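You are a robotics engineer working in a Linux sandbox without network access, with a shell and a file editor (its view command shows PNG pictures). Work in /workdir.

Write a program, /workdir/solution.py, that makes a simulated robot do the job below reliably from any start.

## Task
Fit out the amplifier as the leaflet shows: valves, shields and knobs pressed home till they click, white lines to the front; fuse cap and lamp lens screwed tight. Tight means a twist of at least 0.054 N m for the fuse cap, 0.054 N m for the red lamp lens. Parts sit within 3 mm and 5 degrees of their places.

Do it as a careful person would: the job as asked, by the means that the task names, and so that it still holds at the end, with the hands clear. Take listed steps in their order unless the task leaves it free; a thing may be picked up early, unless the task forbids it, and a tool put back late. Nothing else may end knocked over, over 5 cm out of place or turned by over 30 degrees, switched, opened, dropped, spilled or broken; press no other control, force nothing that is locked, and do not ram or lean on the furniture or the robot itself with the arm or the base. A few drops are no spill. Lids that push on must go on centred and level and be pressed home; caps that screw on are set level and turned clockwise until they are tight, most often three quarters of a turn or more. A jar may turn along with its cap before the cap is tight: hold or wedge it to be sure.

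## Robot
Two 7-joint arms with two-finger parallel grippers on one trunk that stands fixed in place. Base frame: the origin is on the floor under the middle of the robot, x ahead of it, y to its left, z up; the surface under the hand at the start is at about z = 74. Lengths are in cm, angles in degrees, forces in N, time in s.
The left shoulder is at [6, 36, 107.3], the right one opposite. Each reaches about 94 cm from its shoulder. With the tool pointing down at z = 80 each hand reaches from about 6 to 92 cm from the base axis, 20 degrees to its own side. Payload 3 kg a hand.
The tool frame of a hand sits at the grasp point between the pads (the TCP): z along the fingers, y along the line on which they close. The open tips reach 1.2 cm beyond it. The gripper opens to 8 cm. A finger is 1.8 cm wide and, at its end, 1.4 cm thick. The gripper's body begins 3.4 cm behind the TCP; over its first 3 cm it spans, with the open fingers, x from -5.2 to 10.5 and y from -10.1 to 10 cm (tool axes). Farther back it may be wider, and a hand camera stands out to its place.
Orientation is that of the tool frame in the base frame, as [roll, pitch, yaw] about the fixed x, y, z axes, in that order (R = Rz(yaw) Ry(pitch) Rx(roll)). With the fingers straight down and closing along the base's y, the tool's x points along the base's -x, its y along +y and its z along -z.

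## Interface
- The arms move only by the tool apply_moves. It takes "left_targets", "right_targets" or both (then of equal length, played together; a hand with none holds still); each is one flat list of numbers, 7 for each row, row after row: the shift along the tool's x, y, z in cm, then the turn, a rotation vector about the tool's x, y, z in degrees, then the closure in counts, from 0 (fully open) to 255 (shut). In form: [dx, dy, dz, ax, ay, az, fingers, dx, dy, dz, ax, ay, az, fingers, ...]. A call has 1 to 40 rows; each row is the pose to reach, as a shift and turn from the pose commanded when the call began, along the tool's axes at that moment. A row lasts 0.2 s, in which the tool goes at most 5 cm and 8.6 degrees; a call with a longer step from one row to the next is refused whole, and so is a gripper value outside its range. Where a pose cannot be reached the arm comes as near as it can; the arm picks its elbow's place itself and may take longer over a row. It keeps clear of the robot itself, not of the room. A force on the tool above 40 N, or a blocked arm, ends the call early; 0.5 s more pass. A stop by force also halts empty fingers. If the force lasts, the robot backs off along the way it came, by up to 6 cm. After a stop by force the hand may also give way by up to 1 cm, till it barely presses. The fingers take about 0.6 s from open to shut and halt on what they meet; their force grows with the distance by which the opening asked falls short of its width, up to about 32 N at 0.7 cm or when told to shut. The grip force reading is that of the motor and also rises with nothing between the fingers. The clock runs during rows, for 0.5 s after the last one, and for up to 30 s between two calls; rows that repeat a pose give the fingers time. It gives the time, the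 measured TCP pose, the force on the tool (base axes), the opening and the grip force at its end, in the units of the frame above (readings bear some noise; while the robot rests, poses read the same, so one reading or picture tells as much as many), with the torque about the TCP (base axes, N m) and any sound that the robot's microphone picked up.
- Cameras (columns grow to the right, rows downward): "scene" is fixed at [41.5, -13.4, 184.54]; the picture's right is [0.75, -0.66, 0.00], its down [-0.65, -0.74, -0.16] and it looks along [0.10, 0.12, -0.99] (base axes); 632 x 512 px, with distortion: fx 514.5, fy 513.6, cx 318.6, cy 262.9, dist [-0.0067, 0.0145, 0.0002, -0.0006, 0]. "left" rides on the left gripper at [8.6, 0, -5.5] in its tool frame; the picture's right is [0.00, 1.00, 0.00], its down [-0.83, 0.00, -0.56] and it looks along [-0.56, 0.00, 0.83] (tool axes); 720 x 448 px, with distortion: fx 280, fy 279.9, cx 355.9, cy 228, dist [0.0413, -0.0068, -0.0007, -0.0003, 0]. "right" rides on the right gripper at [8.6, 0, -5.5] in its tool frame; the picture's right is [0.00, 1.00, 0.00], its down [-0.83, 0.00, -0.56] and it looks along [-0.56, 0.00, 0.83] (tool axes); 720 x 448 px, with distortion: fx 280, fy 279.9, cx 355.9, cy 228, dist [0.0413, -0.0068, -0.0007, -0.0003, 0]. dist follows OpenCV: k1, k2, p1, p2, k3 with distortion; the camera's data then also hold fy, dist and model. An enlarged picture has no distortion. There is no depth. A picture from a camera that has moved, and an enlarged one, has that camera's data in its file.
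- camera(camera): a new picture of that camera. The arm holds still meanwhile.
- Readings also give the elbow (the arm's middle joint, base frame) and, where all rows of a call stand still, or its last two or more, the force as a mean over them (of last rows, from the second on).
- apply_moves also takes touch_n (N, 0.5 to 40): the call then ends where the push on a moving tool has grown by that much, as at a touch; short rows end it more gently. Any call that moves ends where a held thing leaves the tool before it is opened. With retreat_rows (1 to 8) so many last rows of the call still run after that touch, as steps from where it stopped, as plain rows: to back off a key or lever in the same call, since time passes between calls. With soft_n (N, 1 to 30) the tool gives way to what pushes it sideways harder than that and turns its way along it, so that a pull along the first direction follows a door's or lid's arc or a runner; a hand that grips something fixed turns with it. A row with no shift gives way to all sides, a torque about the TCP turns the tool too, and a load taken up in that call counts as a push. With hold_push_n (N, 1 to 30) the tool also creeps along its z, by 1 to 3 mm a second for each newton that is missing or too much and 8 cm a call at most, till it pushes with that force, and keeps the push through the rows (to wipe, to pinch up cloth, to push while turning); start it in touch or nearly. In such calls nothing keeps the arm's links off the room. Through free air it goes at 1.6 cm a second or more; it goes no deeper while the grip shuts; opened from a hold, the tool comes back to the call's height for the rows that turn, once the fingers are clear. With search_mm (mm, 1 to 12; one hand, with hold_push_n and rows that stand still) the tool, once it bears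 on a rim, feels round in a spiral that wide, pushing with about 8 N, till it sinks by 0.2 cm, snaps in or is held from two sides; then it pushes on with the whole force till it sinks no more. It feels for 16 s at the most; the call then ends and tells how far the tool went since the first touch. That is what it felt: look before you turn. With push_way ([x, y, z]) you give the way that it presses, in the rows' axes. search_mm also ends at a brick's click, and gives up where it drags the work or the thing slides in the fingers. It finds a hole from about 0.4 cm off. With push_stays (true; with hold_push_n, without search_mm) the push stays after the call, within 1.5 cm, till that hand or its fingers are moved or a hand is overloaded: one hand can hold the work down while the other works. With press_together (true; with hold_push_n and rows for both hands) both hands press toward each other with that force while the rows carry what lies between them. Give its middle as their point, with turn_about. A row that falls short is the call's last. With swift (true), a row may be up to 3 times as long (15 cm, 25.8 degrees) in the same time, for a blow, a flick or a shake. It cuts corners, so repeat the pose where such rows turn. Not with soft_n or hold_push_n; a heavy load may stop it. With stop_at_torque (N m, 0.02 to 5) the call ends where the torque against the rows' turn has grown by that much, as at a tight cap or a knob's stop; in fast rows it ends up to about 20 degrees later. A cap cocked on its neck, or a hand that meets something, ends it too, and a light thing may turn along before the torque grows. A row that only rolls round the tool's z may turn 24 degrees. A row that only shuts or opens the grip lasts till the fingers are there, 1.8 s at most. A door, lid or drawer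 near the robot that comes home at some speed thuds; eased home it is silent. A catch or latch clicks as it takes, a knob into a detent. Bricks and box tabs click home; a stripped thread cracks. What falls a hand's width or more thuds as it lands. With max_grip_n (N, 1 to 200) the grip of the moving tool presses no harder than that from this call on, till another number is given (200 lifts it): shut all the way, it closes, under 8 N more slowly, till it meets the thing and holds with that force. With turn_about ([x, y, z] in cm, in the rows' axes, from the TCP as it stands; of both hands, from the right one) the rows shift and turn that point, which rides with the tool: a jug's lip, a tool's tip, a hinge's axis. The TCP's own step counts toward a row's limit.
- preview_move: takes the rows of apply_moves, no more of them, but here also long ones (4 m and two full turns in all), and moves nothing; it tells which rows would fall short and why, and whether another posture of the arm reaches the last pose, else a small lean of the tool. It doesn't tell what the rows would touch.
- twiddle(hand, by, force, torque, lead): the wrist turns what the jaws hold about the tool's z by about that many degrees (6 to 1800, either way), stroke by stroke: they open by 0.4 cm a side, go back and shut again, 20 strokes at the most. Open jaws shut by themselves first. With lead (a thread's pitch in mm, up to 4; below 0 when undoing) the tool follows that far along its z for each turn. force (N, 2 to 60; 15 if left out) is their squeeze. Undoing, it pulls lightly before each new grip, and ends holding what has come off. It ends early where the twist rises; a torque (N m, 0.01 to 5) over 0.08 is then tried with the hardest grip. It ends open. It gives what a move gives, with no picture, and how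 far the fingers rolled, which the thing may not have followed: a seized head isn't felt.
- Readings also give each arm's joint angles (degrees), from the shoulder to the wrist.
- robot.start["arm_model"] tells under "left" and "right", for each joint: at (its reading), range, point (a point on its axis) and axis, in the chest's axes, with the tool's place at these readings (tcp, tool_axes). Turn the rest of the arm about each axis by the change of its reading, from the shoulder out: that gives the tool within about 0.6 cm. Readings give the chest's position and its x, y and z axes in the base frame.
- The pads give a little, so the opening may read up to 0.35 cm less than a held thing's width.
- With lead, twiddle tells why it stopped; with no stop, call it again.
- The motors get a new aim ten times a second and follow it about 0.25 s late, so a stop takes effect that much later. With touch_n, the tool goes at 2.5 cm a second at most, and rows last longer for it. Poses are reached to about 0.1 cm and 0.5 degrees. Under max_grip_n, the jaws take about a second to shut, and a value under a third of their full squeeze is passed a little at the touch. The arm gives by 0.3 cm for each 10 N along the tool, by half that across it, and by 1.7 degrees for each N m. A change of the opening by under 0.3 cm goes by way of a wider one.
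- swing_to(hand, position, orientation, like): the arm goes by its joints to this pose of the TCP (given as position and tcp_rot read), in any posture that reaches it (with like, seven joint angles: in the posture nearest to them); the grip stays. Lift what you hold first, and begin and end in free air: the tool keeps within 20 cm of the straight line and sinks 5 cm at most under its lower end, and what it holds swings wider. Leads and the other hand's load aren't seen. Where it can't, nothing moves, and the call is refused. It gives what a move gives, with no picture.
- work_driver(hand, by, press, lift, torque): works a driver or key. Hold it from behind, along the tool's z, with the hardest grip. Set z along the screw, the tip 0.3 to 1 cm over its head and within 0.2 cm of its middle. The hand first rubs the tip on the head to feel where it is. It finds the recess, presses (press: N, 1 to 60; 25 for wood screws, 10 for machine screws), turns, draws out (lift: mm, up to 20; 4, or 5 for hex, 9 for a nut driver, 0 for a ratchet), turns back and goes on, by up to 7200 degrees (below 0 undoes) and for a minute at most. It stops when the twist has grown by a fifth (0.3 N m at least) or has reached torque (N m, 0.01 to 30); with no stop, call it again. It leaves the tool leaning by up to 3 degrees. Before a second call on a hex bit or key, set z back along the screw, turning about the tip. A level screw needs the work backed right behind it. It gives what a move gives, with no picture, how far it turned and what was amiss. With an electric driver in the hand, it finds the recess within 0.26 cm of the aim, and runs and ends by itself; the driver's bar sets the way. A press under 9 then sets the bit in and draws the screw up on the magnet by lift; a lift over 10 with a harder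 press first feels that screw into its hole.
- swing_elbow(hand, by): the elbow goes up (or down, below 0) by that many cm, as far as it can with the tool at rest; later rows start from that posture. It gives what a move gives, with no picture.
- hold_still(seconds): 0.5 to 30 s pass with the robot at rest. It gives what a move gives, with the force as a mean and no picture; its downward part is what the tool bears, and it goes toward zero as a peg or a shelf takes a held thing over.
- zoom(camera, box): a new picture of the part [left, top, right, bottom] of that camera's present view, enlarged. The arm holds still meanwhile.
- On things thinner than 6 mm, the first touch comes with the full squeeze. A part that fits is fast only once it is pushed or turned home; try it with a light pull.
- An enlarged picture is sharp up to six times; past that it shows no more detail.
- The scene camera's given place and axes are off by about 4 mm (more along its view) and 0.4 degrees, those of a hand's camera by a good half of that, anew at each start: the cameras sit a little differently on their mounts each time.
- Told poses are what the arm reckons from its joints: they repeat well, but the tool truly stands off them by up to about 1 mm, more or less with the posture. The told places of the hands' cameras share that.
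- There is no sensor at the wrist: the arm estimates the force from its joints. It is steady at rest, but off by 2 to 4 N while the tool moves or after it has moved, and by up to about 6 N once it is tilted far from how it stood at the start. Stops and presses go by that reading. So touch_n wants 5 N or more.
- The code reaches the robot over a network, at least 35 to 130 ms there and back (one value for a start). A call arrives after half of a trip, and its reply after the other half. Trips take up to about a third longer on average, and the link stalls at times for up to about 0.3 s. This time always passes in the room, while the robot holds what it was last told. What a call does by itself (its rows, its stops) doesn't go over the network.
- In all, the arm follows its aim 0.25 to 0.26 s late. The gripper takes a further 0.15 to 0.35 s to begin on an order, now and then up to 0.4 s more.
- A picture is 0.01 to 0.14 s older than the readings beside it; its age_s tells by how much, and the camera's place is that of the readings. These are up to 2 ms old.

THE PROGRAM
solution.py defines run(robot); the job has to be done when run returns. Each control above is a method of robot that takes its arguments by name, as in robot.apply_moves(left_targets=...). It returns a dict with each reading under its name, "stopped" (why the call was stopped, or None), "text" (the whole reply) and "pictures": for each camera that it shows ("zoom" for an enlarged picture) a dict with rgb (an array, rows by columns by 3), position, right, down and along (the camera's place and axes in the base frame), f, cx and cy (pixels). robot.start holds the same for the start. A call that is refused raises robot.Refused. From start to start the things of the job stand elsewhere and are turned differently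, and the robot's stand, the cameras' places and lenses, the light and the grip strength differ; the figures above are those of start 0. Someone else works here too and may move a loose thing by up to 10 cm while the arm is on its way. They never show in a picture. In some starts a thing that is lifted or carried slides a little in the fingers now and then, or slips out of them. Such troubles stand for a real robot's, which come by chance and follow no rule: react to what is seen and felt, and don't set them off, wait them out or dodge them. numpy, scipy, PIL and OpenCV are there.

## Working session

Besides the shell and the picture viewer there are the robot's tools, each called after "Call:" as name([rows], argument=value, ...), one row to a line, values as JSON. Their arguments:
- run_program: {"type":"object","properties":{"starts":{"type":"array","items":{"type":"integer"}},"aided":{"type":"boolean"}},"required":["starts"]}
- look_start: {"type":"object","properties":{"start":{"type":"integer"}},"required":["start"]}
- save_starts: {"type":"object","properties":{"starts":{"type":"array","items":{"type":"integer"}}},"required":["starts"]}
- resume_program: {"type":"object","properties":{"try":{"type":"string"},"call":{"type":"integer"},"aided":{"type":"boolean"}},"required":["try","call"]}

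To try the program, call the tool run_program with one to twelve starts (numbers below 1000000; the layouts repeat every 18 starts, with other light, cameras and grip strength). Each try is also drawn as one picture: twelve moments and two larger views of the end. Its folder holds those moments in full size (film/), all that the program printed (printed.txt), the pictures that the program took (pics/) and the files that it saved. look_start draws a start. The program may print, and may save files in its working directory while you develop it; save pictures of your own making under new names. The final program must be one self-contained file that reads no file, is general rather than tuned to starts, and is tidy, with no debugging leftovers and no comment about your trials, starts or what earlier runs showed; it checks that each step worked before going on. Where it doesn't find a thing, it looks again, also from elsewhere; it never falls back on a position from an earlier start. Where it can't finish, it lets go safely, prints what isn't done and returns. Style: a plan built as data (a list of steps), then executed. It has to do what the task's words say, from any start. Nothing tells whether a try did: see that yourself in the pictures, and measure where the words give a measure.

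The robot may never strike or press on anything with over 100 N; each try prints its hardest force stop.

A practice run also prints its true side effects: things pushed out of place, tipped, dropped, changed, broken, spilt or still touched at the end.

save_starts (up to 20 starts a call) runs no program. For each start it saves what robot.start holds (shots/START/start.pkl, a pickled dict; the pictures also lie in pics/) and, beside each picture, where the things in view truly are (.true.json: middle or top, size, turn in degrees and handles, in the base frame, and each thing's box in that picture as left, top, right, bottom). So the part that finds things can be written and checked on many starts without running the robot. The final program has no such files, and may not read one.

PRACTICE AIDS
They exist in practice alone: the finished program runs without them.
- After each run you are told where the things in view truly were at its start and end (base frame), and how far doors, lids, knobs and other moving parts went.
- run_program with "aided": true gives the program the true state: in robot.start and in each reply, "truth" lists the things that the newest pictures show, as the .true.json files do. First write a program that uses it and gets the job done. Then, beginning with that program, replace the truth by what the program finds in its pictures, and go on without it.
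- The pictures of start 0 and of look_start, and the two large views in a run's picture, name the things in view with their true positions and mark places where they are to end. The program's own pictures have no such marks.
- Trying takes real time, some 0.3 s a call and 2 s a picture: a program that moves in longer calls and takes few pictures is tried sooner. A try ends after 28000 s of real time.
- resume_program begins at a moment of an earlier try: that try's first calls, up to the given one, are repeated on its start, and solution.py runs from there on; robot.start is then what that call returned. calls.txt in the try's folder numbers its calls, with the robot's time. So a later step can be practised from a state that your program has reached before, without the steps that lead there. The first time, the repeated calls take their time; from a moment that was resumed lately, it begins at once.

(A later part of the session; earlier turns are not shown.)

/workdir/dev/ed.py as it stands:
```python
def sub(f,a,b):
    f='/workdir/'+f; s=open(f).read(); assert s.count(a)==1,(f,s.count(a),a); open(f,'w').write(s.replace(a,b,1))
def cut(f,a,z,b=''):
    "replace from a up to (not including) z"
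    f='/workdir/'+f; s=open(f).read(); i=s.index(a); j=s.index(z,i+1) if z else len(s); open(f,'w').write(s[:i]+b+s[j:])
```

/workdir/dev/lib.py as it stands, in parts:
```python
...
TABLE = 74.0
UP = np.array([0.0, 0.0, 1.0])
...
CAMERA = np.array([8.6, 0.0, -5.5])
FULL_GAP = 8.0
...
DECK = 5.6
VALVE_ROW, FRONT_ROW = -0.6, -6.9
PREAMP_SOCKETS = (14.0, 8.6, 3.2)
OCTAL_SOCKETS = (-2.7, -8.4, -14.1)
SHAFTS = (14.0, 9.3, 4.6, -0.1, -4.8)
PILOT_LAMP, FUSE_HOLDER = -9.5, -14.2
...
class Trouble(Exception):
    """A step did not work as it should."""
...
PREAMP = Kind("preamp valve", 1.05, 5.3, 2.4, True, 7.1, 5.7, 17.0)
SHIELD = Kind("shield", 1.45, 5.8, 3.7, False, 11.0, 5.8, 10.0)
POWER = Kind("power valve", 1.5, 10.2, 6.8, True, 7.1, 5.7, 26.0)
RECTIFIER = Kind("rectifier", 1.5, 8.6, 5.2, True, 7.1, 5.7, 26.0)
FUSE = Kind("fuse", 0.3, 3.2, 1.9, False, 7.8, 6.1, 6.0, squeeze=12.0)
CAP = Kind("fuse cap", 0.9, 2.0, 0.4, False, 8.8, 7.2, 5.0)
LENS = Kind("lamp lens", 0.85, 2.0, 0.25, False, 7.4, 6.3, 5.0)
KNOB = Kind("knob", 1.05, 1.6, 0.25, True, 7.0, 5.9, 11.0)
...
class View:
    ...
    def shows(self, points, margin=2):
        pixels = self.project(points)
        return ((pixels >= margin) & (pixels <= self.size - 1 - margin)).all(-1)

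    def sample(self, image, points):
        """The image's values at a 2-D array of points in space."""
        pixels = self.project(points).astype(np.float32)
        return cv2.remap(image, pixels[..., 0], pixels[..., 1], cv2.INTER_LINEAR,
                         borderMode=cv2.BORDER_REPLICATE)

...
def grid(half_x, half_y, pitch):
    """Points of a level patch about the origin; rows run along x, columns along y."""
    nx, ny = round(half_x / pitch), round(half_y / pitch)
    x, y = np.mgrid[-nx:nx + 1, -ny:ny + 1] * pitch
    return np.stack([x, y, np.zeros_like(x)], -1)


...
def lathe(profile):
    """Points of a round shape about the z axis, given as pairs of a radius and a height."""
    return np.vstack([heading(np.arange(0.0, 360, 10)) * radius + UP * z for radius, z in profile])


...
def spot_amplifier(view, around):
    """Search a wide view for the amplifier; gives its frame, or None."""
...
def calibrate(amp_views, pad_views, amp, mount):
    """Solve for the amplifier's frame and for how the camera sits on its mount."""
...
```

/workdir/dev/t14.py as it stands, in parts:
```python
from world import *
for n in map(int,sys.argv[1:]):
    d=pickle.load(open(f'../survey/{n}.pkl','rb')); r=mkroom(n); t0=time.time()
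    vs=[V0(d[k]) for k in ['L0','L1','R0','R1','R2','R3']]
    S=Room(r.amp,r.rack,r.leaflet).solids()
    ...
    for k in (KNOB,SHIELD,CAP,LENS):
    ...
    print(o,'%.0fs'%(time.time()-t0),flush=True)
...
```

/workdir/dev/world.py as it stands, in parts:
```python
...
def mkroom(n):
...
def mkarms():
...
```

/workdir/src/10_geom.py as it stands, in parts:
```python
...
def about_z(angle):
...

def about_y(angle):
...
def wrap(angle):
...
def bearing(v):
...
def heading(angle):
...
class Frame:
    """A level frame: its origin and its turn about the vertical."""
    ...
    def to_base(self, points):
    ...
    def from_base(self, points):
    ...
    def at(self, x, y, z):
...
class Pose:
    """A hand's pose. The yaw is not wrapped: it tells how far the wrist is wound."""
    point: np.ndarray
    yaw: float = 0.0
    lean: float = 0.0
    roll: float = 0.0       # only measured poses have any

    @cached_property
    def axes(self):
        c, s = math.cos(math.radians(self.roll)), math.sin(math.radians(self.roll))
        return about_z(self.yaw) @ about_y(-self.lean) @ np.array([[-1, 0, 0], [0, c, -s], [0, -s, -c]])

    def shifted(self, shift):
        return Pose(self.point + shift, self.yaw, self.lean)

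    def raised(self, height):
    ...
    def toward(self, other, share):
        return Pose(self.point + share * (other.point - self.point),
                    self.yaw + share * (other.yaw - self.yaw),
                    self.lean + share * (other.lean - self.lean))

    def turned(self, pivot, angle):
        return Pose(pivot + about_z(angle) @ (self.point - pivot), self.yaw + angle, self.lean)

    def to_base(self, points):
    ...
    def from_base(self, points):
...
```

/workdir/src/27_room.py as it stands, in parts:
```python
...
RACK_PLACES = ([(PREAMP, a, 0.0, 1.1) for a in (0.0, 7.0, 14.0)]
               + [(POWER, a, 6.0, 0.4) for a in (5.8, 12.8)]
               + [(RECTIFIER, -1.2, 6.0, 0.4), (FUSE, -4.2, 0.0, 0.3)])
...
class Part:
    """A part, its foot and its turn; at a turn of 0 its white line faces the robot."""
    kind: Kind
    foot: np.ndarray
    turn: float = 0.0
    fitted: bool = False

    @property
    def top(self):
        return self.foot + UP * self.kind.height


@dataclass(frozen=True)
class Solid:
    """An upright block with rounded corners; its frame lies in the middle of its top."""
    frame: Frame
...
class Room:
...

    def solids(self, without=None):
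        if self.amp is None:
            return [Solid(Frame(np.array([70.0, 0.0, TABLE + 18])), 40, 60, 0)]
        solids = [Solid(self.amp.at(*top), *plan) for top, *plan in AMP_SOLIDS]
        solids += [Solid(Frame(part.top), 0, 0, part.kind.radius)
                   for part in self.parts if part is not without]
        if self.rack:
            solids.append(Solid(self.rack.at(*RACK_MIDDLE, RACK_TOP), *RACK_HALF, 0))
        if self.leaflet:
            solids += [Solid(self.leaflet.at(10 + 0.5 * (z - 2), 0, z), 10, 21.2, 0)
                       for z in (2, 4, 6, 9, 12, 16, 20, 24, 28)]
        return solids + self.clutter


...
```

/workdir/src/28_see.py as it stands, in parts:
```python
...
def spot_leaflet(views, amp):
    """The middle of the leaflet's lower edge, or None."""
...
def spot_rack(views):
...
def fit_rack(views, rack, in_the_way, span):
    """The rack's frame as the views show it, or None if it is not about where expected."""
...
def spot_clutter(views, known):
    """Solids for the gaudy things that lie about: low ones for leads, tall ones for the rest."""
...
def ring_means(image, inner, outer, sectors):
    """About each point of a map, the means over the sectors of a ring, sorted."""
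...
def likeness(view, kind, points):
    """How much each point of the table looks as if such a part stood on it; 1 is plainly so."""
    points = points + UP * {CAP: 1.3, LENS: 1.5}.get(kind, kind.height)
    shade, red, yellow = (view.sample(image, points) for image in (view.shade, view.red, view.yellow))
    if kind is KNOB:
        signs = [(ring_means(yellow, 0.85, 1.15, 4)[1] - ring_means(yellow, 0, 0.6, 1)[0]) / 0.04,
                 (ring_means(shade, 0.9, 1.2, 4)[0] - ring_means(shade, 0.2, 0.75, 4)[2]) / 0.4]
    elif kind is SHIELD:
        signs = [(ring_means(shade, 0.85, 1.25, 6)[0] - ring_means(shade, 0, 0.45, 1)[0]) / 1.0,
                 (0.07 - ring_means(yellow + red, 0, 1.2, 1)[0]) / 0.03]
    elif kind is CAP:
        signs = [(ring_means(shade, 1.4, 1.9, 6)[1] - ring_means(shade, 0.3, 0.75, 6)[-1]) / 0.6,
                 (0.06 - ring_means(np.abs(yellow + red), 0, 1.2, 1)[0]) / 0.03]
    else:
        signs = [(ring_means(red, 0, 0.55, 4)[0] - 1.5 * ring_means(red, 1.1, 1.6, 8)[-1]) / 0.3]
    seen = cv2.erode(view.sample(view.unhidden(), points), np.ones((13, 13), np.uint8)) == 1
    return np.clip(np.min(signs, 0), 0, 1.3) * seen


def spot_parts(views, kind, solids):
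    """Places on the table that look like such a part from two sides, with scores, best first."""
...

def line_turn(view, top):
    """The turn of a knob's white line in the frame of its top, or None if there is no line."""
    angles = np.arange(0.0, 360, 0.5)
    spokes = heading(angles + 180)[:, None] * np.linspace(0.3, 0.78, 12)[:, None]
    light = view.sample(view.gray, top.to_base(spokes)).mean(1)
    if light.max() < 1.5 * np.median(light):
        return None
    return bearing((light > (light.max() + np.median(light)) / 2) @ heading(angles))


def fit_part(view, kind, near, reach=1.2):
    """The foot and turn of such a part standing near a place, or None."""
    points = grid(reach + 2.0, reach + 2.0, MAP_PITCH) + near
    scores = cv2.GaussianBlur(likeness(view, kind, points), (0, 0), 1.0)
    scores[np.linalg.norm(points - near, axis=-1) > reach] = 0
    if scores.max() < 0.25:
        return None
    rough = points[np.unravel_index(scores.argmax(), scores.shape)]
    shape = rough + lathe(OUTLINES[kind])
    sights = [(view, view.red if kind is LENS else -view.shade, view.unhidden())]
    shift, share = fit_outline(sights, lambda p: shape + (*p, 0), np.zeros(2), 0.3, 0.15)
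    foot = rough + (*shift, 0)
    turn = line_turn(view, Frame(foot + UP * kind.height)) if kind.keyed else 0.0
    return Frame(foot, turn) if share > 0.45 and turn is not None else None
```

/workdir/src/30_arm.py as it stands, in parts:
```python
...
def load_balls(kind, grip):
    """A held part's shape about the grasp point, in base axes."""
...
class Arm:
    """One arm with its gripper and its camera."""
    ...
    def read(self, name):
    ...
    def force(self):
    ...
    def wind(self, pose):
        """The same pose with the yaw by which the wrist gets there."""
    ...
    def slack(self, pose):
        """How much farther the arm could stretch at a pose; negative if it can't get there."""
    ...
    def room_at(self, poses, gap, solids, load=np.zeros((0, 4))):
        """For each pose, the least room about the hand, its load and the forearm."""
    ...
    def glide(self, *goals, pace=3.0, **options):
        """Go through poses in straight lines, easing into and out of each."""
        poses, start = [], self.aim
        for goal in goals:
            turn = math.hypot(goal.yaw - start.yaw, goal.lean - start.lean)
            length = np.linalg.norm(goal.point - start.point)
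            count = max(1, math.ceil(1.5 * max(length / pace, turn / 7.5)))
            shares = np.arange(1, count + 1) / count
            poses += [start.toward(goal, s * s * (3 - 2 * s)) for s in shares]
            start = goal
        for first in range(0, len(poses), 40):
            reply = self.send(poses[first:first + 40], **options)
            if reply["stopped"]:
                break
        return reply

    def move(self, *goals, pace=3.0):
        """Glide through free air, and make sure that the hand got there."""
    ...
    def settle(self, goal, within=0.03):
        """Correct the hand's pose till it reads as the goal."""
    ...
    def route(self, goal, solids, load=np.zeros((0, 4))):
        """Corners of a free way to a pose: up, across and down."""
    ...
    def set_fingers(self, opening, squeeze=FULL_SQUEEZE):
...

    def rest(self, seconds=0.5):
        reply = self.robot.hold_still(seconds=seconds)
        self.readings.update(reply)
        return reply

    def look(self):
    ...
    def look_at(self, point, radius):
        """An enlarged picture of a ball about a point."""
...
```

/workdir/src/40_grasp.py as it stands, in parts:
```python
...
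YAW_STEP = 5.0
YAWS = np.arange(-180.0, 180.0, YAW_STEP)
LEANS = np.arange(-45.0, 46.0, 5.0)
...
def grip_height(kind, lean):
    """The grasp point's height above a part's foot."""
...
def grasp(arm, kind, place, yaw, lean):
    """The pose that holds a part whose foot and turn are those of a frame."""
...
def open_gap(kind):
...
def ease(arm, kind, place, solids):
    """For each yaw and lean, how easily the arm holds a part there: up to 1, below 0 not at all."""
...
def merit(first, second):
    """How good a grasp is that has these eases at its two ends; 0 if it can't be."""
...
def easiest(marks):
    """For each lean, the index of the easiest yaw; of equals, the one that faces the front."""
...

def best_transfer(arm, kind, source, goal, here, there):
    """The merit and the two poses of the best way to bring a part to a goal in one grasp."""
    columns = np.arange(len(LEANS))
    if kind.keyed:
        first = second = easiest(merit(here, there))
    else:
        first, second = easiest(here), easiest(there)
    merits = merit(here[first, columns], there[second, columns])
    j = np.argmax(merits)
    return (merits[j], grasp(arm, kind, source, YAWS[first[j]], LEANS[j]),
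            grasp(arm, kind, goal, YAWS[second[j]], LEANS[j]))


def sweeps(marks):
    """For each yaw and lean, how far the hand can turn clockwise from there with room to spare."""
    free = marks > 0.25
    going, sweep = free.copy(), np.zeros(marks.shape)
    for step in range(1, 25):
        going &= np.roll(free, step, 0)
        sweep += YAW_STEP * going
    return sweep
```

View /workdir/v/a.png

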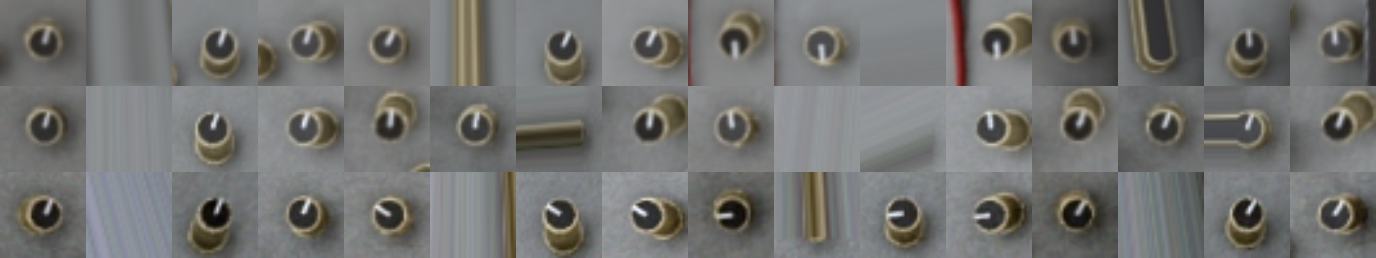

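```bash
cd /workdir/dev; python3 - <<'EOF'
from ed import *
sub('src/28_see.py','''ring_means(yellow, 0, 0.6, 1)[0]) / 0.04,
                 (ring_means(shade, 0.9, 1.2, 4)[0] - ring_means(shade, 0.2, 0.75, 4)[2]) / 0.4]''','''ring_means(yellow, 0, 0.6, 1)[0]) / 0.025,
                 (ring_means(shade, 0.9, 1.2, 4)[:2].mean(0) - ring_means(shade, 0.2, 0.75, 4)[1]) / 0.4]''')
cut('src/28_see.py','def line_turn','def fit_part','''def line_turn(views, top):
    """The turn of the white line on a knob's top, and how many times brighter than the top it is."""
    angles = np.arange(0.0, 360, 0.5)
    spokes = top + heading(angles + 180)[:, None] * np.linspace(0.3, 0.75, 12)[:, None]
    light = sum((view.sample(view.gray, spokes).mean(1) for view in views if view.shows(spokes).all()),
                np.full(len(angles), 1e-3))
    near = np.abs(wrap(angles - angles[light.argmax()])) < 40
    line = near & (light >= (light.max() + np.median(light)) / 2)
    return bearing(line @ heading(angles)), light.max() / np.median(light)


''')
cut('src/28_see.py','    turn = line_turn(view','','''    turn, contrast = line_turn([view], foot + UP * kind.height) if kind.keyed else (0.0, np.inf)
    return Frame(foot, turn) if share > 0.45 and contrast > 1.5 else None
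''')
sub('src/27_room.py','''    fitted: bool = False

''','''    fitted: bool = False

    @property
    def frame(self):
        return Frame(self.foot, self.turn)

''')
sub('src/27_room.py','''        return self.foot + UP * self.kind.height
''','''        return self.foot + UP * self.kind.height

    @property
    def shape(self):
        return self.foot + lathe([(self.kind.radius + 0.3, z) for z in (0.0, self.kind.height)])
''')
sub('src/27_room.py','''    def solids(self, without=None):''','''    def loose(self, kind):
        return [part for part in self.parts if part.kind is kind and not part.fitted]

    def move_rack(self, rack):
        """Note a new place of the rack, and of the parts that stand in it."""
        for part in self.parts:
            if part.kind not in LOOSE_KINDS and not part.fitted:
                part.foot = rack.to_base(self.rack.from_base(part.foot))
                part.turn += rack.yaw - self.rack.yaw
        self.rack = rack

    def solids(self, without=None):''')
cut('src/40_grasp.py','def best_transfer','','''def sweeps(marks):
    """For each yaw and lean, how far the hand can turn clockwise from there with room to spare."""
    free = marks > 0.25
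    going, sweep = free.copy(), np.zeros(marks.shape)
    for step in range(1, 25):
        going &= np.roll(free, step, 0)
        sweep += YAW_STEP * going
    return sweep


@dataclass
class Carry:
    """One grasp of a part: the arm's poses at its two ends, and where the part is to stand."""
    arm: Arm
    part: Part
    pick: Pose
    place: Pose
    goal: Frame
    opening: float
    merit: float = 0.0
    sweep: float = 0.0      # how far the hand can turn the part clockwise at its goal


def plain_carry(arm, part, goal, room, turning=False):
    """The best way to bring a part to a goal in one grasp; its merit is 0 if there is none."""
    kind, solids = part.kind, room.solids(part)
    here, there = ease(arm, kind, part.frame, solids), ease(arm, kind, goal, solids)
    sweep = sweeps(there)
    if turning:
        there = np.minimum(there, (sweep - 25) / 40)
    first, second = [easiest(merit(here, there))] * 2 if kind.keyed else (easiest(here), easiest(there))
    columns = np.arange(len(LEANS))
    merits = merit(here[first, columns], there[second, columns])
    j = np.argmax(merits)
    return Carry(arm, part, grasp(arm, kind, part.frame, YAWS[first[j]], LEANS[j]),
                 grasp(arm, kind, goal, YAWS[second[j]], LEANS[j]), goal, open_gap(kind),
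                 merits[j], sweep[second[j], j])


def raking_carry(arm, part, goal, room):
    """A way to get a part out of an awkward place: one wide open finger rakes it into the hand."""
    kind, solids = part.kind, room.solids(part)
    limits = np.array([180.0, 45.0, 5.0, FULL_GAP / 2 - kind.radius - 0.35, 0.35, 0.45])
    lowest = -limits * (1, 1, 1, 1, 1, 0)
    dice = np.random.default_rng(0)

    def pose(yaw, lean, roll, aside, ahead, higher):
        point = Frame(part.foot, yaw).to_base([ahead, aside, grip_height(kind, lean) + higher + abs(roll) / 40])
        return arm.wind(Pose(point, yaw, lean, roll))

    tries = dice.uniform(lowest, limits, (5000, 6))
    for spread in 0.8 ** np.arange(14):
        poses = [pose(*values) for values in tries]
        marks = np.minimum(arm.room_at(poses, FULL_GAP, solids), [0.7 * arm.slack(p) - 0.2 for p in poses])
        order = np.argsort(np.abs(tries / limits) @ (0, 0.1, 0.05, 0.05, 0.05, 0.05) - np.minimum(marks, 0.6))
        pick, mark, best = poses[order[0]], marks[order[0]], tries[order[:25]]
        jitter = dice.normal(size=(300, 6)) * (10, 6, 3, 0.8, 0.2, 0.15) * spread
        tries = np.clip(np.vstack([best, np.repeat(best, 12, 0) + jitter]), lowest, limits)
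    yaw = YAWS[easiest(ease(arm, kind, goal, solids))[np.argmin(np.abs(LEANS - pick.lean))]] + goal.yaw
    hold = Frame(part.foot, pick.yaw).from_base(pick.point) * (1, 0, 1)
    place = arm.wind(Pose(Frame(goal.origin, yaw).to_base(hold), yaw, pick.lean))
    return Carry(arm, part, pick, place, Frame(goal.origin, part.turn + yaw - pick.yaw), FULL_GAP, max(mark, 0.0))


def free_spots(room):
    """Places on the table, well apart, at which a part can be set down to be taken anew."""
    points = room.amp.at(-8, -18, 0).to_base(grid(14, 24, 1.0)).reshape(-1, 3)
    space = np.min([solid.distance(points) - 0.8 * min(solid.frame.origin[2] - TABLE, 6.0)
                    for solid in room.solids()], 0)
    spots = []
    while len(spots) < 6 and space.max() > 1.5:
        spots.append(Frame(points[space.argmax()], room.amp.yaw))
        space[np.linalg.norm(points - spots[-1].origin, axis=1) < 11] = 0
    return spots
''')
sub('src/10_geom.py','''    roll: float = 0.0       # only measured poses have any
''','''    roll: float = 0.0
''')
sub('src/10_geom.py','''Pose(self.point + shift, self.yaw, self.lean)''','''replace(self, point=self.point + shift)''')
sub('src/10_geom.py','''self.lean + share * (other.lean - self.lean))''','''self.lean + share * (other.lean - self.lean),
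                    self.roll + share * (other.roll - self.roll))''')
sub('src/10_geom.py','''Pose(pivot + about_z(angle) @ (self.point - pivot), self.yaw + angle, self.lean)''','''replace(self, point=pivot + about_z(angle) @ (self.point - pivot), yaw=self.yaw + angle)''')
sub('src/30_arm.py','goal.lean - start.lean)','goal.lean - start.lean, goal.roll - start.roll)')
EOF
cat > ../src/50_job.py <<'EOF'


# ---------------------------------------------------------------- the job

# Hand poses (x, y, height above the table, yaw, lean) from which the whole table is seen.
LOOKOUTS = {"right": ((58, -25, 32, 0, -20), (78, -30, 32, 0, -10), (80, -18, 32, 90, -10), (62, -5, 30, 0, -20)),
            "left": ((55, 35, 36, 0, -15), (76, 26, 32, 0, -10), (64, 5, 30, 0, -20))}
# Yaws (of the right hand), leans and distances from which the sockets are seen closely.
SOCKET_GAZES = ((0, -25, 22), (-50, -10, 20), (0, 15, 17), (0, -5, 15), (60, -10, 20), (120, -5, 19), (170, 0, 18))
ATTEMPTS = 6


def gaze(point, yaw, lean, distance):
    """The hand pose from which the camera sees a point, clear of the fingers."""
    axes = Pose(point, yaw, lean).axes
    return Pose(point - axes @ (CAMERA + distance * about_y(-25) @ UP), yaw, lean)


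class Job:
    """The two arms, what they know of the room, and the moves that all steps share."""

    def __init__(self, robot):
        readings = dict(robot.start)
        self.arms = [Arm(robot, side, readings) for side in ("right", "left")]
        self.room = Room()
        self.held = None

    def travel(self, arm, pose):
        """Bring one hand to a pose, with the other one out of its way."""
        for other in self.arms:
            if other is not arm:
                self.park(other)
        if self.held:
            load = load_balls(self.held.part.kind, self.held.place.point[2] - self.held.goal.origin[2] + 0.5)
            arm.move(*arm.route(pose, self.room.solids(self.held.part), load))
        else:
            arm.move(*arm.route(pose, self.room.solids()))

    def park(self, arm):
        if np.linalg.norm(arm.aim.point - arm.parking.point) > 2.0:
            arm.move(*arm.route(arm.parking, self.room.solids()))

    def look_about(self, arm, shift=(0.0, 0.0, 0.0)):
        """Wide views of the arm's side of the table."""
        views = []
        arm.opening = FULL_GAP
        for x, y, height, yaw, lean in LOOKOUTS[arm.side]:
            pose = Pose(np.array([x, y, TABLE + height]) + shift, yaw, lean)
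            while arm.slack(pose) < 0.6:
                pose = pose.shifted((-1.0, 0.0, 0.0))
            self.travel(arm, pose)
            arm.rest()
            views.append(arm.look())
        return views

    def gauge(self, arm, shift):
        """Let an arm find the amplifier and the seat of its own camera; gives its wide views."""
        wide, close = self.look_about(arm, shift), []
        amp = spot_amplifier(wide[-1], (68, 0))
        if amp is None:
            raise Trouble("the amplifier is not seen")
        self.room.amp = amp
        self.room.leaflet = self.room.leaflet or spot_leaflet(wide, amp)
        for yaw, lean, distance in SOCKET_GAZES:
            pose = gaze(amp.to_base([-2.0, 3.0 * arm.sign, DECK]), -arm.sign * yaw, lean)
            pose = pose.raised(max(TABLE + 15.0 - pose.point[2], 0.0))
            if arm.slack(pose) > 1.0:
                self.travel(arm, pose)
                arm.rest()
                close.append(arm.look())
        arm.amp, arm.mount = calibrate(close, wide, amp, arm.mount)
        self.room.amp = arm.amp
        return wide

    def survey(self, wanted):
        """Find everything on the table; what is missed is looked for again from elsewhere."""
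        for shift in ((0, 0, 0), (-3, 4, -3), (-2, -5, 3)):
            try:
                self.room = room = Room()
                views = [view for arm in self.arms for view in self.gauge(arm, shift)]
                room.leaflet = spot_leaflet(views, room.amp)
                rack = spot_rack(views[-3:])
                room.rack = rack and fit_rack(views[-3:], rack, [], 1.5)
                if room.rack is None or room.leaflet is None:
                    raise Trouble("the rack or the leaflet is not seen")
                room.parts = [Part(kind, room.rack.to_base(place), room.rack.yaw) for kind, *place in RACK_PLACES]
                room.clutter = spot_clutter(views, room.solids())
                self.list_parts(views, wanted)
                return
            except Trouble as trouble:
                print(f"Looking again: {trouble}.")
        raise Trouble("the things of the job were not found")

    def list_parts(self, views, wanted):
        """Note anew the loose parts on the table, as many of each kind as are wanted."""
        room = self.room
        room.parts = [part for part in room.parts if part.fitted or part.kind not in LOOSE_KINDS]
        for kind in (kind for kind in LOOSE_KINDS if kind in wanted):
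            for _, foot in spot_parts(views, kind, room.solids())[:wanted.count(kind)]:
                turn = line_turn(views, foot + UP * kind.height)[0] if kind.keyed else 0.0
                room.parts.append(Part(kind, foot, turn))

    def choose(self, step):
        """The next carry toward a step: to its place if that can be, or else to a free spot."""
        room, turning = self.room, step.fasten is screw_tight

        def direct(parts):
            return max((plain_carry(arm, part, step.place(arm), room, turning)
                        for arm in self.arms for part in parts), key=lambda carry: carry.merit)

        parts = room.loose(step.kind)
        if not parts:
            raise Trouble(f"no {step.kind.name} is seen")
        carry = direct(parts)
        if carry.merit > 0:
            return carry, step.fasten
        spot = max(free_spots(room), key=lambda spot: direct([Part(step.kind, spot.origin, spot.yaw)]).merit)
        for way in (plain_carry, raking_carry):
            carry = max((way(arm, part, spot, room) for arm in self.arms for part in parts),
                        key=lambda carry: carry.merit)
            if carry.merit > 0:
                return carry, set_down
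        raise Trouble(f"no {step.kind.name} can be reached")

    def sight_part(self, arm, part):
        """Note a part's exact place as the hand above it sees it."""
        if part.kind in LOOSE_KINDS:
            frame = fit_part(arm.look_at(part.top, 3.5), part.kind, part.foot)
            if frame is None:
                raise Trouble(f"the {part.kind.name} is not where it was seen")
            part.foot, part.turn = frame.origin, part.turn + wrap(frame.yaw - part.turn) * part.kind.keyed
        else:
            rack = fit_rack([arm.look()], self.room.rack, [other.shape for other in self.room.parts], 0.6)
            if rack is None:
                raise Trouble("the rack is not where it was seen")
            self.room.move_rack(rack)

    def fetch(self, carry):
        """Take a part and lift it off."""
        arm, part, kind = carry.arm, carry.part, carry.part.kind
        above = kind.height - kind.tips + 1.7
        arm.opening = carry.opening
        self.travel(arm, carry.pick.raised(above))
        arm.rest()
        before = part.frame
        self.sight_part(arm, part)
        carry.pick = carry.pick.turned(before.origin, part.turn - before.yaw).shifted(part.foot - before.origin)
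        arm.move(carry.pick.raised(above - 1.2))
        if arm.glide(carry.pick, pace=0.6, touch_n=12.0)["stopped"]:
            raise Trouble(f"the hand met something on its way down to the {kind.name}")
        arm.settle(carry.pick)
        arm.narrow(open_gap(kind))
        arm.set_fingers(0.0, kind.squeeze)
        if not arm.holds(kind):
            raise Trouble(f"the fingers did not close on the {kind.name}")
        self.held = carry
        arm.move(carry.pick.raised(3.0), pace=0.8)

    def release(self):
        """Let go of the held part and rise clear of it."""
        arm, kind = self.held.arm, self.held.part.kind
        self.held = None
        arm.ease_off()
        arm.set_fingers(open_gap(kind))
        arm.move(arm.aim.raised(kind.height - kind.tips + 1.7), pace=1.2)

    def carry_out(self, step, wanted):
        """Do one step of the plan, by way of a free spot if need be, and again if it fails."""
        failures = 0
        for _ in range(2 * ATTEMPTS):
            try:
                carry, finish = self.choose(step)
                self.fetch(carry)
                finish(self, carry)
                carry.part.foot, carry.part.turn = carry.goal.origin, carry.goal.yaw
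                if finish is step.fasten:
                    carry.part.fitted = True
                    return
            except Trouble as trouble:
                print(f"Trouble with the {step.kind.name}: {trouble}.")
                failures += 1
                if failures == ATTEMPTS:
                    break
                self.recover(wanted, failures)
        raise Trouble(f"the {step.kind.name} could not be fitted")

    def recover(self, wanted, failures):
        raise Trouble("no recovery")
EOF
cat > ../src/60_fit.py <<'EOF'


# ---------------------------------------------------------------- ways of fitting a part

THREAD_TURNS, THREAD_LENGTH = 3.0, 0.4
SCREW_SQUEEZE = 20.0


def hover(job, carry):
    """Bring the held part to just above the mouth of its place."""
    kind = carry.part.kind
    pose = carry.place.raised(kind.mouth - kind.home + 0.4)
    job.travel(carry.arm, pose.raised(0.8))
    carry.arm.move(pose, pace=0.5)
    carry.arm.settle(pose)


def push_down(arm, seat, force):
    """Go down toward a pose in short steps till the part clicks or bears a force; tells if it clicked."""
    arm.rest()
    idle = arm.force[2]
    if arm.aim.point[2] > seat.point[2] + 2.2:
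        arm.glide(arm.aim.raised(seat.point[2] + 1.7 - arm.aim.point[2]), pace=0.4, touch_n=8.0)
    while (height := arm.pose.point[2] - seat.point[2]) > -0.6:
        if arm.force[2] - idle > (force if height < 0.9 else min(force, 9.0)):
            break
        reply = arm.send([arm.aim.raised(-0.15)])
        if "snap" in reply["text"]:
            arm.send([arm.aim.raised(-0.15)])
            return True
        if reply["stopped"]:
            break
    return False


def set_down(job, carry):
    job.travel(carry.arm, carry.place.raised(1.0))
    carry.arm.move(carry.place.raised(0.4), pace=0.5)
    push_down(carry.arm, carry.place, 4.5)
    job.release()


def press_home(job, carry):
    arm, kind = carry.arm, carry.part.kind
    hover(job, carry)
    if not push_down(arm, carry.place, kind.push):
        raise Trouble("it did not click")
    job.release()


def drop_in(job, carry):
    arm, kind = carry.arm, carry.part.kind
    hover(job, carry)
    push_down(arm, carry.place.raised(0.7), kind.push)
    if arm.pose.point[2] > carry.place.point[2] + 0.6:
        raise Trouble("it did not go into its holder")
    job.release()


def screw_tight(job, carry):
    arm, kind, axis = carry.arm, carry.part.kind, carry.goal.origin
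    hover(job, carry)
    push_down(arm, carry.place, kind.push)
    if abs(arm.pose.point[2] - carry.place.point[2] - THREAD_LENGTH) > 0.3:
        raise Trouble("it did not sit down on its thread")
    arm.glide(arm.aim.turned(axis, -carry.sweep))
    turned = carry.sweep
    sweep = sweeps(ease(arm, kind, carry.goal, job.room.solids(carry.part)))
    i, j = np.unravel_index(np.argmax(sweep - 2.5 * np.abs(LEANS)), sweep.shape)
    while turned < 360 * THREAD_TURNS + 200:
        rise = THREAD_LENGTH * max(1 - turned / (360 * THREAD_TURNS), 0.0)
        start = grasp(arm, kind, carry.goal, YAWS[i], LEANS[j]).raised(rise)
        arm.ease_off()
        arm.set_fingers(open_gap(kind))
        arm.move(start)
        arm.settle(start, 0.08)
        arm.set_fingers(0.0, SCREW_SQUEEZE)
        if not arm.holds(kind):
            raise Trouble("it came off its thread")
        arm.glide(arm.aim.turned(axis, -sweep[i, j]).raised(-0.05))
        turned += sweep[i, j]
    job.release()
EOF
cat > ../src/90_plan.py <<'EOF'


# ---------------------------------------------------------------- the plan

@dataclass(frozen=True)
class Step:
    """A kind of part, its place on the amplifier and the way it is fitted there."""
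    kind: Kind
    x: float
    y: float
    fasten: object

    def place(self, arm):
        return arm.amp.at(self.x, self.y, self.kind.home)


PLAN = [
    *(Step(PREAMP, VALVE_ROW, y, press_home) for y in PREAMP_SOCKETS),
    *(Step(SHIELD, VALVE_ROW, y, press_home) for y in PREAMP_SOCKETS),
    *(Step(POWER, VALVE_ROW, y, press_home) for y in OCTAL_SOCKETS[:2]),
    Step(RECTIFIER, VALVE_ROW, OCTAL_SOCKETS[2], press_home),
    Step(FUSE, FRONT_ROW, FUSE_HOLDER, drop_in),
    Step(CAP, FRONT_ROW, FUSE_HOLDER, screw_tight),
    Step(LENS, FRONT_ROW, PILOT_LAMP, screw_tight),
    *(Step(KNOB, FRONT_ROW, y, press_home) for y in SHAFTS),
]


def run(robot):
    job, to_do = Job(robot), list(PLAN)
    try:
        job.survey([step.kind for step in to_do])
        while to_do:
            job.carry_out(to_do[0], [step.kind for step in to_do])
            to_do.pop(0)
    except (Trouble, robot.Refused) as trouble:
        print(f"Stopped: {trouble}.")
    for arm in job.arms:
        job.park(arm)
    print("Not done: " + ", ".join(step.kind.name for step in to_do) if to_do else "All parts are fitted.")
EOF
python3 - <<'EOF'
from ed import *
sub('src/30_arm.py','''    def rest(self''','''    def narrow(self, opening):
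        """Close the fingers slowly to an opening."""
        while self.opening > opening + 0.01:
            self.set_fingers(opening if self.opening < opening + 0.8 else self.opening - 0.45)

    def holds(self, kind):
        return -0.3 < self.gap - 2 * kind.radius < 0.25

    def ease_off(self):
        """Stop pushing: aim at where the hand is."""
        self.glide(self.pose)

    def rest(self''')
EOF
cat > d1.py <<'EOF'

# ---- dev hooks: log to log.txt, snaps to out.pkl
import pickle,traceback,time
np.set_printoptions(precision=2,suppress=True,linewidth=200)
TN={PREAMP:'small preamp valve',SHIELD:'valve shield',POWER:'black power valve',RECTIFIER:'red rectifier valve',FUSE:'fuse',CAP:'fuse cap',LENS:'red lamp lens',KNOB:'cream knob'}
LOG=open('log.txt','w'); OUT=[]; NC=[0]
def log(*a): print(NC[0],*a,file=LOG,flush=True)
def extra(r): return [l for l in r['text'].split('\n') if not l.startswith(('left_','right_','chest','clock','left joints','right joints')) and 'mean' not in l]
class Spy:
    def __init__(s,r): s.r=r; s.start=r.start; s.Refused=r.Refused; s.last=None; s.tag=''
    def __getattr__(s,n):
        def f(**k):
            r=getattr(s.r,n)(**k); NC[0]+=1; s.last=r
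            if n not in('camera','zoom') and extra(r): log('   !',extra(r))
            return r
        return f
def keep(a,v,p):
    OUT.append((a.robot.tag+' %d'%NC[0],dict(jpg=cv2.imencode('.jpg',np.asarray(p['rgb']),[cv2.IMWRITE_JPEG_QUALITY,96,cv2.IMWRITE_JPEG_SAMPLING_FACTOR,cv2.IMWRITE_JPEG_SAMPLING_FACTOR_444])[1],f=v.focal[0],fy=v.focal[1],cx=v.centre[0],cy=v.centre[1],dist=v.dist,tcp=v.hand.point,R=v.hand.axes,gap=v.gap,mount=a.mount,side=a.side,truth=a.robot.last.get('truth'),amp=a.amp and (a.amp.origin,a.amp.yaw)))); return v
_l,_la=Arm.look,Arm.look_at
Arm.look=lambda a:keep(a,_l(a),a.robot.last['pictures'][a.side])
Arm.look_at=lambda a,*k:keep(a,_la(a,*k),a.robot.last['pictures']['zoom'])
def true(a,kind,near,tag):
    a.robot.tag=tag+' '+kind.name[:5]; a.look_at(a.pose.point-UP*(1+2*(kind.tips>3)) if tag!='after' else near,4.5)
    a.robot.tag=''
    if 'truth' not in a.robot.last: return
    T=[t for t in a.robot.last['truth'] if t['name']==TN[kind] and np.hypot(*(np.array(t['centre'])-near)[:2])<3]
    if not T: T=[t for t in a.robot.camera(camera='scene')['truth'] if t['name']==TN[kind] and np.hypot(*(np.array(t['centre'])-near)[:2])<3]
    for t in T[:1]: log('  T',tag,'inhand',Frame(a.pose.point,a.pose.yaw).from_base(t['centre']),'dyaw %.0f'%wrap(t['yaw']+90-a.pose.yaw),'tilt',t['tilt'],'| vs',(t['centre']-near)[:2],'foot %.1f'%(t['foot_top_z'][0]-74),'turn %.0f'%wrap(t['yaw']+90))
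_f=Job.fetch
def fetch(j,c):
    log('FETCH',c.part.kind.name,c.arm.side,'m%.1f'%c.merit,c.part.foot,'turn %.0f'%c.part.turn,'yaw %.0f>%.0f lean %.0f roll %.0f open %.1f'%(c.pick.yaw,c.place.yaw,c.pick.lean,c.pick.roll,c.opening),'->',c.goal.origin,'t=%.0f'%c.arm.readings['clock'])
    c.arm.robot.tag='pre '+c.part.kind.name[:5]; _f(j,c); log('  gap',c.arm.gap,c.arm.read('grip_force'),c.arm.read('joint angles')[4:]); true(c.arm,c.part.kind,c.part.foot,'lift')
Job.fetch=fetch
_h=hover
def hover(j,c):
    _h(j,c); true(c.arm,c.part.kind,c.goal.origin,'hover')
_p=push_down
def push_down(a,seat,force,*k):
    s=a.send; o=[]; a.rest(); f0=a.force
    def send(p,**k):
        r=s(p,**k); f=a.force-f0
        if np.abs(f).max()>3.5 or extra(r): o.append('%.2f[%.0f %.0f %.0f]%s'%(a.pose.point[2]-seat.point[2],*f,'*'*bool(extra(r))))
        return r
    a.send=send
    try: r=_p(a,seat,force,*k)
    finally: del a.send
    log('  push',r,*o,'end %.2f'%(a.pose.point[2]-seat.point[2])); return r
_r=Job.release
def release(j):
    c=j.held; _r(j); true(c.arm,c.part.kind,c.goal.origin,'after')
Job.release=release
_e=Arm.ease_off
def ease_off(a):
    if 1.5<a.gap<1.85:
        t=-a.read('ft_torque')@a.pose.axes[:,2]; a.rest(1.5); log('  tq %.2f %.2f z %.2f'%(t,-a.read('ft_torque')@a.pose.axes[:,2],a.read('ft_torque')[2]),a.force,a.gap,'yaw %.0f lean %.0f'%(a.pose.yaw,a.pose.lean),a.read('joint angles')[4:6])
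    _e(a)
Arm.ease_off=ease_off
_s=Job.survey
def survey(j,w):
    _s(j,w)
    for a in j.arms: log(a.side,a.amp,a.mount)
    log(j.room.rack,j.room.leaflet)
Job.survey=survey
_lp=Job.list_parts
def list_parts(j,*a):
    _lp(j,*a); log('PARTS',*['%s%s/%.0f'%(p.kind.name[-3:],p.foot[:2].round(1),p.turn) for p in j.room.parts if p.kind in LOOSE_KINDS and not p.fitted])
Job.list_parts=list_parts
_print=print
def print(*a,**k):
    _print(*a,**k)
    if not k: log('PRINT',*a)
_run=run
def run(robot):
    try: _run(Spy(robot))
    finally: pickle.dump(OUT,open('out.pkl','wb'))
EOF
cd ..; ./build.sh dev/d1.py; cd dev; cat > t2.py <<'EOF'
from world import *
for n in map(int,sys.argv[1:]):
    j=Job.__new__(Job); j.arms=mkarms(); j.room=r=mkroom(n); t0=time.time(); out=[]
    r.clutter=[Solid(r.amp.at(7,-44.3,1.5),14.5,3,0),Solid(r.amp.at(7,-53,1.5),14.5,3,0)]
    for a in j.arms: a.amp=r.amp
    for s in PLAN:
        for _ in range(3):
            try: c,f=j.choose(s)
            except Trouble as t: out.append('**%s**'%t); break
            c.part.foot,c.part.turn=c.goal.origin,c.goal.yaw
            if s.kind in LOOSE_KINDS or c.merit<1.5: out.append('%s%s%s %.1f(%d>%d/%d%s)'%('' if f is s.fasten else '_' if c.opening<8 else '_RAKE',s.kind.name[-3:],c.arm.side[0].upper(),c.merit,c.pick.yaw,c.place.yaw,c.pick.lean,' s%d'%c.sweep if f is screw_tight else ''))
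            if f is s.fasten: c.part.fitted=True; break
    print(n,' '.join(out),'%.0fs'%(time.time()-t0),flush=True)
EOF
./both.sh t14.py; ./both.sh t2.py
```

```text
0 [  7. -53.   2.] 11x3 [  7. -45.   2.] 3x11 | 5 0.80 [(0.35, 71.0, 41.0)] | 3 1.26 [] | 1 1.25 [(0.45, 71.0, 41.0)] | 1 0.81 [] 6s
1 [  7. -55.   2.] 11x1 [  7. -50.   2.] 1x11 [  7. -44.   2.] 3x11 | 5 0.70 [(0.68, 64.0, -55.0)] | 3 1.27 [(0.51, 64.0, -27.0)] | 1 1.08 [(0.44, 63.0, -60.0)] | 1 1.26 [] 6s
2 [  1. -64.   8.] 4x9 [  6. -55.   2.] 11x0 [  7. -51.   2.] 1x11 [  7. -44.   2.] 3x11 | 5 1.06 [(0.43, 74.0, 41.0)] | 3 1.30 [] | 1 1.19 [(0.5, 74.0, 42.0)] | 1 1.29 [] 6s
3 [  1. -64.   8.] 4x9 [  7. -53.   2.] 11x3 [  7. -45.   2.] 3x11 | 5 0.84 [] | 3 1.29 [] | 1 1.07 [(0.48, 85.0, -16.0)] | 1 1.15 [] 5s
4 [  7. -53.   2.] 11x3 [  7. -44.   2.] 3x11 | 5 0.68 [] | 3 1.04 [] | 1 0.30 [(0.32, 75.0, -47.0)] | 1 1.27 [] 5s
5 [  1. -65.   8.] 4x8 [  7. -45.   2.] 3x11 [  7. -53.   2.] 11x3 | 5 1.08 [] | 3 1.30 [] | 1 0.97 [(0.37, 72.0, -23.0)] | 1 1.28 [] 5s
6 [  6. -53.   2.] 11x3 [  6. -44.   2.] 3x11 | 5 0.92 [(0.32, 75.0, 41.0)] | 3 1.26 [] | 1 0.52 [(1.06, 54.0, -32.0)] | 1 1.29 [] 5s
7 [  6. -55.   2.] 10x0 [  7. -50.   2.] 1x11 [  7. -44.   2.] 3x11 | 5 0.87 [] | 3 1.30 [] | 1 1.28 [(0.5, 73.0, 32.0)] | 1 1.19 [] 5s
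8 [  1. -67.   8.] 7x9 [  7. -53.   2.] 11x3 [  7. -47.   2.] 11x2 [  6. -42.   2.] 10x0 | 5 0.88 [(0.5, 87.0, -53.0)] | 3 1.29 [] | 1 1.20 [(0.42, 79.0, -24.0)] | 1 1.15 [] 5s
9 [  1. -66.   8.] 7x9 [  3. -55.   2.] 0x7 [  6. -46.   2.] 11x1 [  7. -42.   2.] 1x11 [ 23. -66.   2.] 8x2 | 5 0.93 [(0.62, 64.0, -45.0)] | 3 1.29 [] | 1 1.28 [(0.41, 47.0, -9.0)] | 1 1.26 [] 7s
10 [  1. -64.   8.] 9x4 [  7. -55.   2.] 11x1 [  6. -51.   2.] 1x11 [  7. -45.   2.] 3x11 | 5 0.85 [(0.81, 69.0, -51.0)] | 3 1.29 [] | 1 1.02 [(0.4, 79.0, 40.0)] | 1 1.03 [] 6s
11 [  7. -53.   2.] 11x3 [  7. -45.   2.] 3x11 [  4. -42.   2.] 8x0 | 5 0.94 [] | 3 1.26 [(0.31, 69.0, -18.0)] | 1 1.21 [(0.43, 63.0, -61.0)] | 1 1.26 [] 6s
12 [  1. -67.   8.] 7x8 [  7. -53.   2.] 11x3 [  7. -45.   2.] 3x11 | 5 1.00 [(0.47, 87.0, -53.0)] | 3 1.26 [] | 1 1.11 [(0.45, 69.0, -17.0)] | 1 1.27 [] 5s
13 [  7. -53.   2.] 11x3 [  7. -44.   2.] 3x11 | 5 0.67 [] | 3 1.30 [] | 1 1.07 [(0.35, 72.0, -28.0)] | 1 1.10 [] 5s
14 [  6. -53.   2.] 11x3 [  6. -44.   2.] 3x11 | 5 0.83 [] | 3 1.30 [] | 1 1.30 [(0.42, 72.0, -60.0)] | 1 1.01 [] 5s
15 [  7. -53.   2.] 11x3 [  7. -45.   2.] 3x11 | 5 0.68 [(0.36, 78.0, -31.0)] | 3 1.30 [] | 1 1.29 [(0.46, 73.0, 32.0)] | 1 1.21 [] 5s
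16 [  7. -53.   2.] 11x3 [  7. -46.   2.] 11x3 [  5. -42.   2.] 9x0 | 5 0.73 [] | 3 1.27 [] | 1 1.11 [(0.46, 63.0, -60.0)] | 1 1.29 [] 5s
17 [  5. -44.   2.] 13x3 [  7. -53.   2.] 11x3 | 5 0.99 [(0.81, 84.0, -33.0)] | 3 1.29 [(0.31, 83.0, -12.0)] | 1 1.15 [(0.5, 72.0, -31.0)] | 1 1.30 [] 5s
[[15.1, 11.9, 15.4], [12.3, 7.9, 12.7], [9.5, 3.9, 9.9], [3.7, -4.2, 4.4], [16.5, 12.6, 15.4], [13.9, 8.6, 12.5], [11.4, 4.6, 9.5], [6.2, -3.4, 3.5]]
[[20.1, 15.0, 16.5], [18.1, 11.1, 13.1], [16.1, 7.2, 9.8], [12.1, -0.5, 2.9], [19.1, 16.5, 17.4], [19.7, 12.6, 13.9], [18.5, 8.8, 10.4], [15.0, 1.2, 3.4]]
0 eldR 2.2(44>0/10) eldR 2.3(-22>-35/0) eldR 2.2(5>35/10) _RAKEcapR 0.6(55>80/32) capR 2.1(91>39/15 s65) _RAKEensR 0.5(14>0/-8) ensR 1.5(85>10/20 s35) nobL 2.3(-84>-200/0) nobR 2.1(199>180/0) nobR 2.0(37>5/10) _nobR 1.0(-68>-100/-40) nobR 2.0(190>190/0) _nobR 2.2(82>85/10) nobL 1.9(0>0/15) 86s
1 eldR 2.2(-18>0/10) eldR 2.3(107>-35/0) eldR 2.0(185>-35/-25) capR 2.1(159>39/15 s65) _ensR 1.2(-70>0/-45) ensR 1.5(80>10/20 s35) nobR 2.3(-62>-45/0) nobR 2.1(154>180/0) nobR 2.1(179>180/0) _nobR 2.3(-99>75/0) nobR 2.0(190>190/0) _nobR 2.1(94>89/15) nobL 1.9(0>0/15) 59s
2 eldR 2.0(-32>230/-20) eldR 2.2(-20>34/5) eldR 2.1(1>35/10) capL 2.1(-31>40/15 s65) ensR 1.5(0>10/20 s35) nobR 2.2(185>195/-5) nobL 1.1(-143>-145/-40) nobL 1.7(-174>-150/-40) _nobR 2.3(59>75/0) nobL 2.0(-170>-170/0) _nobR 2.2(92>-80/10) nobL 1.9(0>0/15) 56s
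3 eldR 1.9(117>225/-35) eldR 2.0(190>225/-20) eldR 1.9(165>220/-25) capR 2.1(181>40/15 s65) ensR 1.5(50>10/20 s35) nobL 2.3(-194>-170/0) nobL 2.1(-187>-180/0) nobR 2.1(152>180/0) nobR 1.9(30>0/15) nobR 1.5(59>15/15) 35s
4 eldR 2.2(-62>25/10) eldR 2.2(1>-35/0) eldR 2.2(112>-35/-5) capR 1.9(-71>40/20 s65) ensL 1.5(0>10/20 s35) nobR 2.3(173>190/0) nobR 2.1(171>179/0) nobR 2.1(186>180/0) nobR 2.0(169>189/0) nobR 1.9(6>0/15) 39s
5 eldR 2.0(-79>230/-20) eldR 2.2(-34>34/5) eldR 2.3(2>-35/0) capR 2.1(101>39/15 s65) ensR 1.5(0>10/20 s35) nobL 2.3(-207>-170/0) nobR 2.1(181>180/0) nobR 2.1(149>180/0) nobR 2.0(164>190/0) nobR 1.9(106>0/15) 40s
6 eldR 2.2(-11>0/10) eldR 2.0(148>-50/-20) eldR 2.1(8>35/15) capR 2.1(168>39/15 s65) _RAKEensR 0.1(-10>0/1) ensR 1.5(80>10/20 s35) nobL 2.3(-31>-45/0) nobR 2.1(181>180/0) nobR 2.0(86>0/10) nobL 1.9(-190>-165/-5) _nobR 2.3(43>64/0) nobL 1.9(0>0/15) 77s
7 eldR 2.2(32>0/10) eldR 2.3(-10>-35/0) eldR 2.2(185>-35/-10) capR 2.1(2>39/15 s65) ensR 1.5(0>10/20 s35) nobR 2.3(-73>-45/0) nobR 2.1(185>180/0) nobR 2.1(-72>180/0) nobL 1.9(-21>10/10) _nobR 2.3(50>105/0) nobL 1.9(0>0/15) 54s
8 eldR 1.9(126>224/-30) eldR 2.1(4>40/15) eldR 1.7(191>-65/-40) capR 1.8(6>60/30 s90) ensR 1.4(15>10/20 s35) nobL 2.3(-194>-45/0) nobR 2.1(194>184/0) nobR 2.1(17>180/0) nobL 0.7(-157>-150/-45) _nobR 2.2(107>85/10) nobL 1.9(0>0/15) 51s
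9 eldR 1.9(127>224/-30) eldR 2.1(-32>40/15) eldR 2.2(-7>35/5) capL 2.1(48>40/15 s65) ensL 1.5(0>9/20 s35) nobL 2.3(-32>-45/0) nobR 2.1(155>184/0) nobR 2.0(35>0/10) nobL 1.4(-183>-155/-40) _nobR 2.2(91>150/10) nobL 1.9(0>0/15) 39s
10 eldR 1.9(-86>225/-35) eldR 2.0(65>225/-20) eldR 2.2(-14>35/10) capR 1.6(69>40/15 s65) ensR 1.5(0>10/20 s35) nobR 2.1(35>20/20) nobR 2.1(151>180/-5) nobR 2.1(149>180/0) nobR 2.0(188>190/-5) _nobR 2.2(73>50/10) nobR 1.9(0>0/15) 35s
11 eldR 2.2(-11>0/10) eldR 1.8(19>35/35) eldR 1.7(5>70/40) _RAKEcapR 0.6(46>54/33) capR 2.1(181>39/15 s65) ensL 1.5(0>10/20 s35) nobR 2.3(-81>-45/0) nobL 2.0(28>0/10) _nobR 2.3(53>60/0) nobL 2.1(-180>-180/0) _nobR 2.2(89>95/10) nobR 2.0(190>190/0) _nobR 2.2(93>85/10) nobL 1.9(0>0/15) 74s
12 eldR 1.9(67>224/-30) eldR 1.8(7>35/35) eldR 1.7(10>70/40) capL 2.1(16>40/15 s65) ensR 1.5(75>10/20 s35) nobL 2.3(-185>-170/0) nobR 2.1(155>184/0) nobR 2.1(176>180/0) nobR 1.9(205>190/-5) nobR 1.6(48>-20/20) 32s
13 eldR 2.3(24>0/0) eldR 2.3(27>-35/0) eldR 2.2(189>-35/-5) capR 2.1(129>40/15 s65) _ensR 1.5(160>85/5) ensR 1.5(75>10/20 s35) nobR 2.3(-32>-45/0) nobR 2.1(-1>180/0) nobL 1.6(-181>-155/-40) _nobR 2.3(-22>-25/0) nobL 2.0(-170>-170/0) _nobR 2.2(91>105/10) nobL 1.9(0>0/15) 76s
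14 eldR 2.2(49>0/10) eldR 2.3(27>-35/0) eldR 2.3(18>-35/0) capR 1.3(24>45/25 s75) ensR 1.5(-54>10/20 s35) nobR 2.3(-57>-45/0) nobR 2.1(44>180/0) nobR 2.1(103>180/0) nobL 1.6(-158>-155/-35) _nobR 2.3(69>50/0) nobL 1.9(0>0/15) 51s
15 eldR 2.3(-37>0/0) eldR 2.1(187>-35/-15) eldR 2.0(6>34/20) capR 2.1(88>40/15 s65) ensL 1.5(0>10/20 s35) nobL 2.3(-15>-45/0) nobR 2.1(159>180/0) nobR 2.1(197>175/0) nobR 1.7(31>195/-5) _nobR 2.3(43>60/0) nobL 1.9(0>0/15) 53s
16 eldR 2.2(8>0/10) eldR 2.1(189>-40/-10) eldR 1.7(146>-35/-5) capR 2.1(21>39/15 s65) ensR 1.5(29>10/20 s35) nobR 2.3(-64>-45/0) nobR 2.0(40>0/10) _nobR 2.3(-69>-65/0) nobL 2.1(-180>-180/0) _nobR 2.1(83>90/15) nobR 2.0(190>190/0) _nobR 2.1(99>80/15) nobL 1.9(0>0/15) 80s
17 eldR 2.2(72>0/10) eldR 2.3(0>-35/0) eldR 2.3(-20>-35/0) capR 2.1(-14>39/15 s65) ensR 1.5(20>10/20 s35) nobR 2.3(12>-45/0) nobR 2.1(185>180/0) nobR 2.1(-83>180/-5) nobL 1.9(-23>0/15) _nobR 2.2(54>85/10) nobL 1.9(0>0/15) 54s
```

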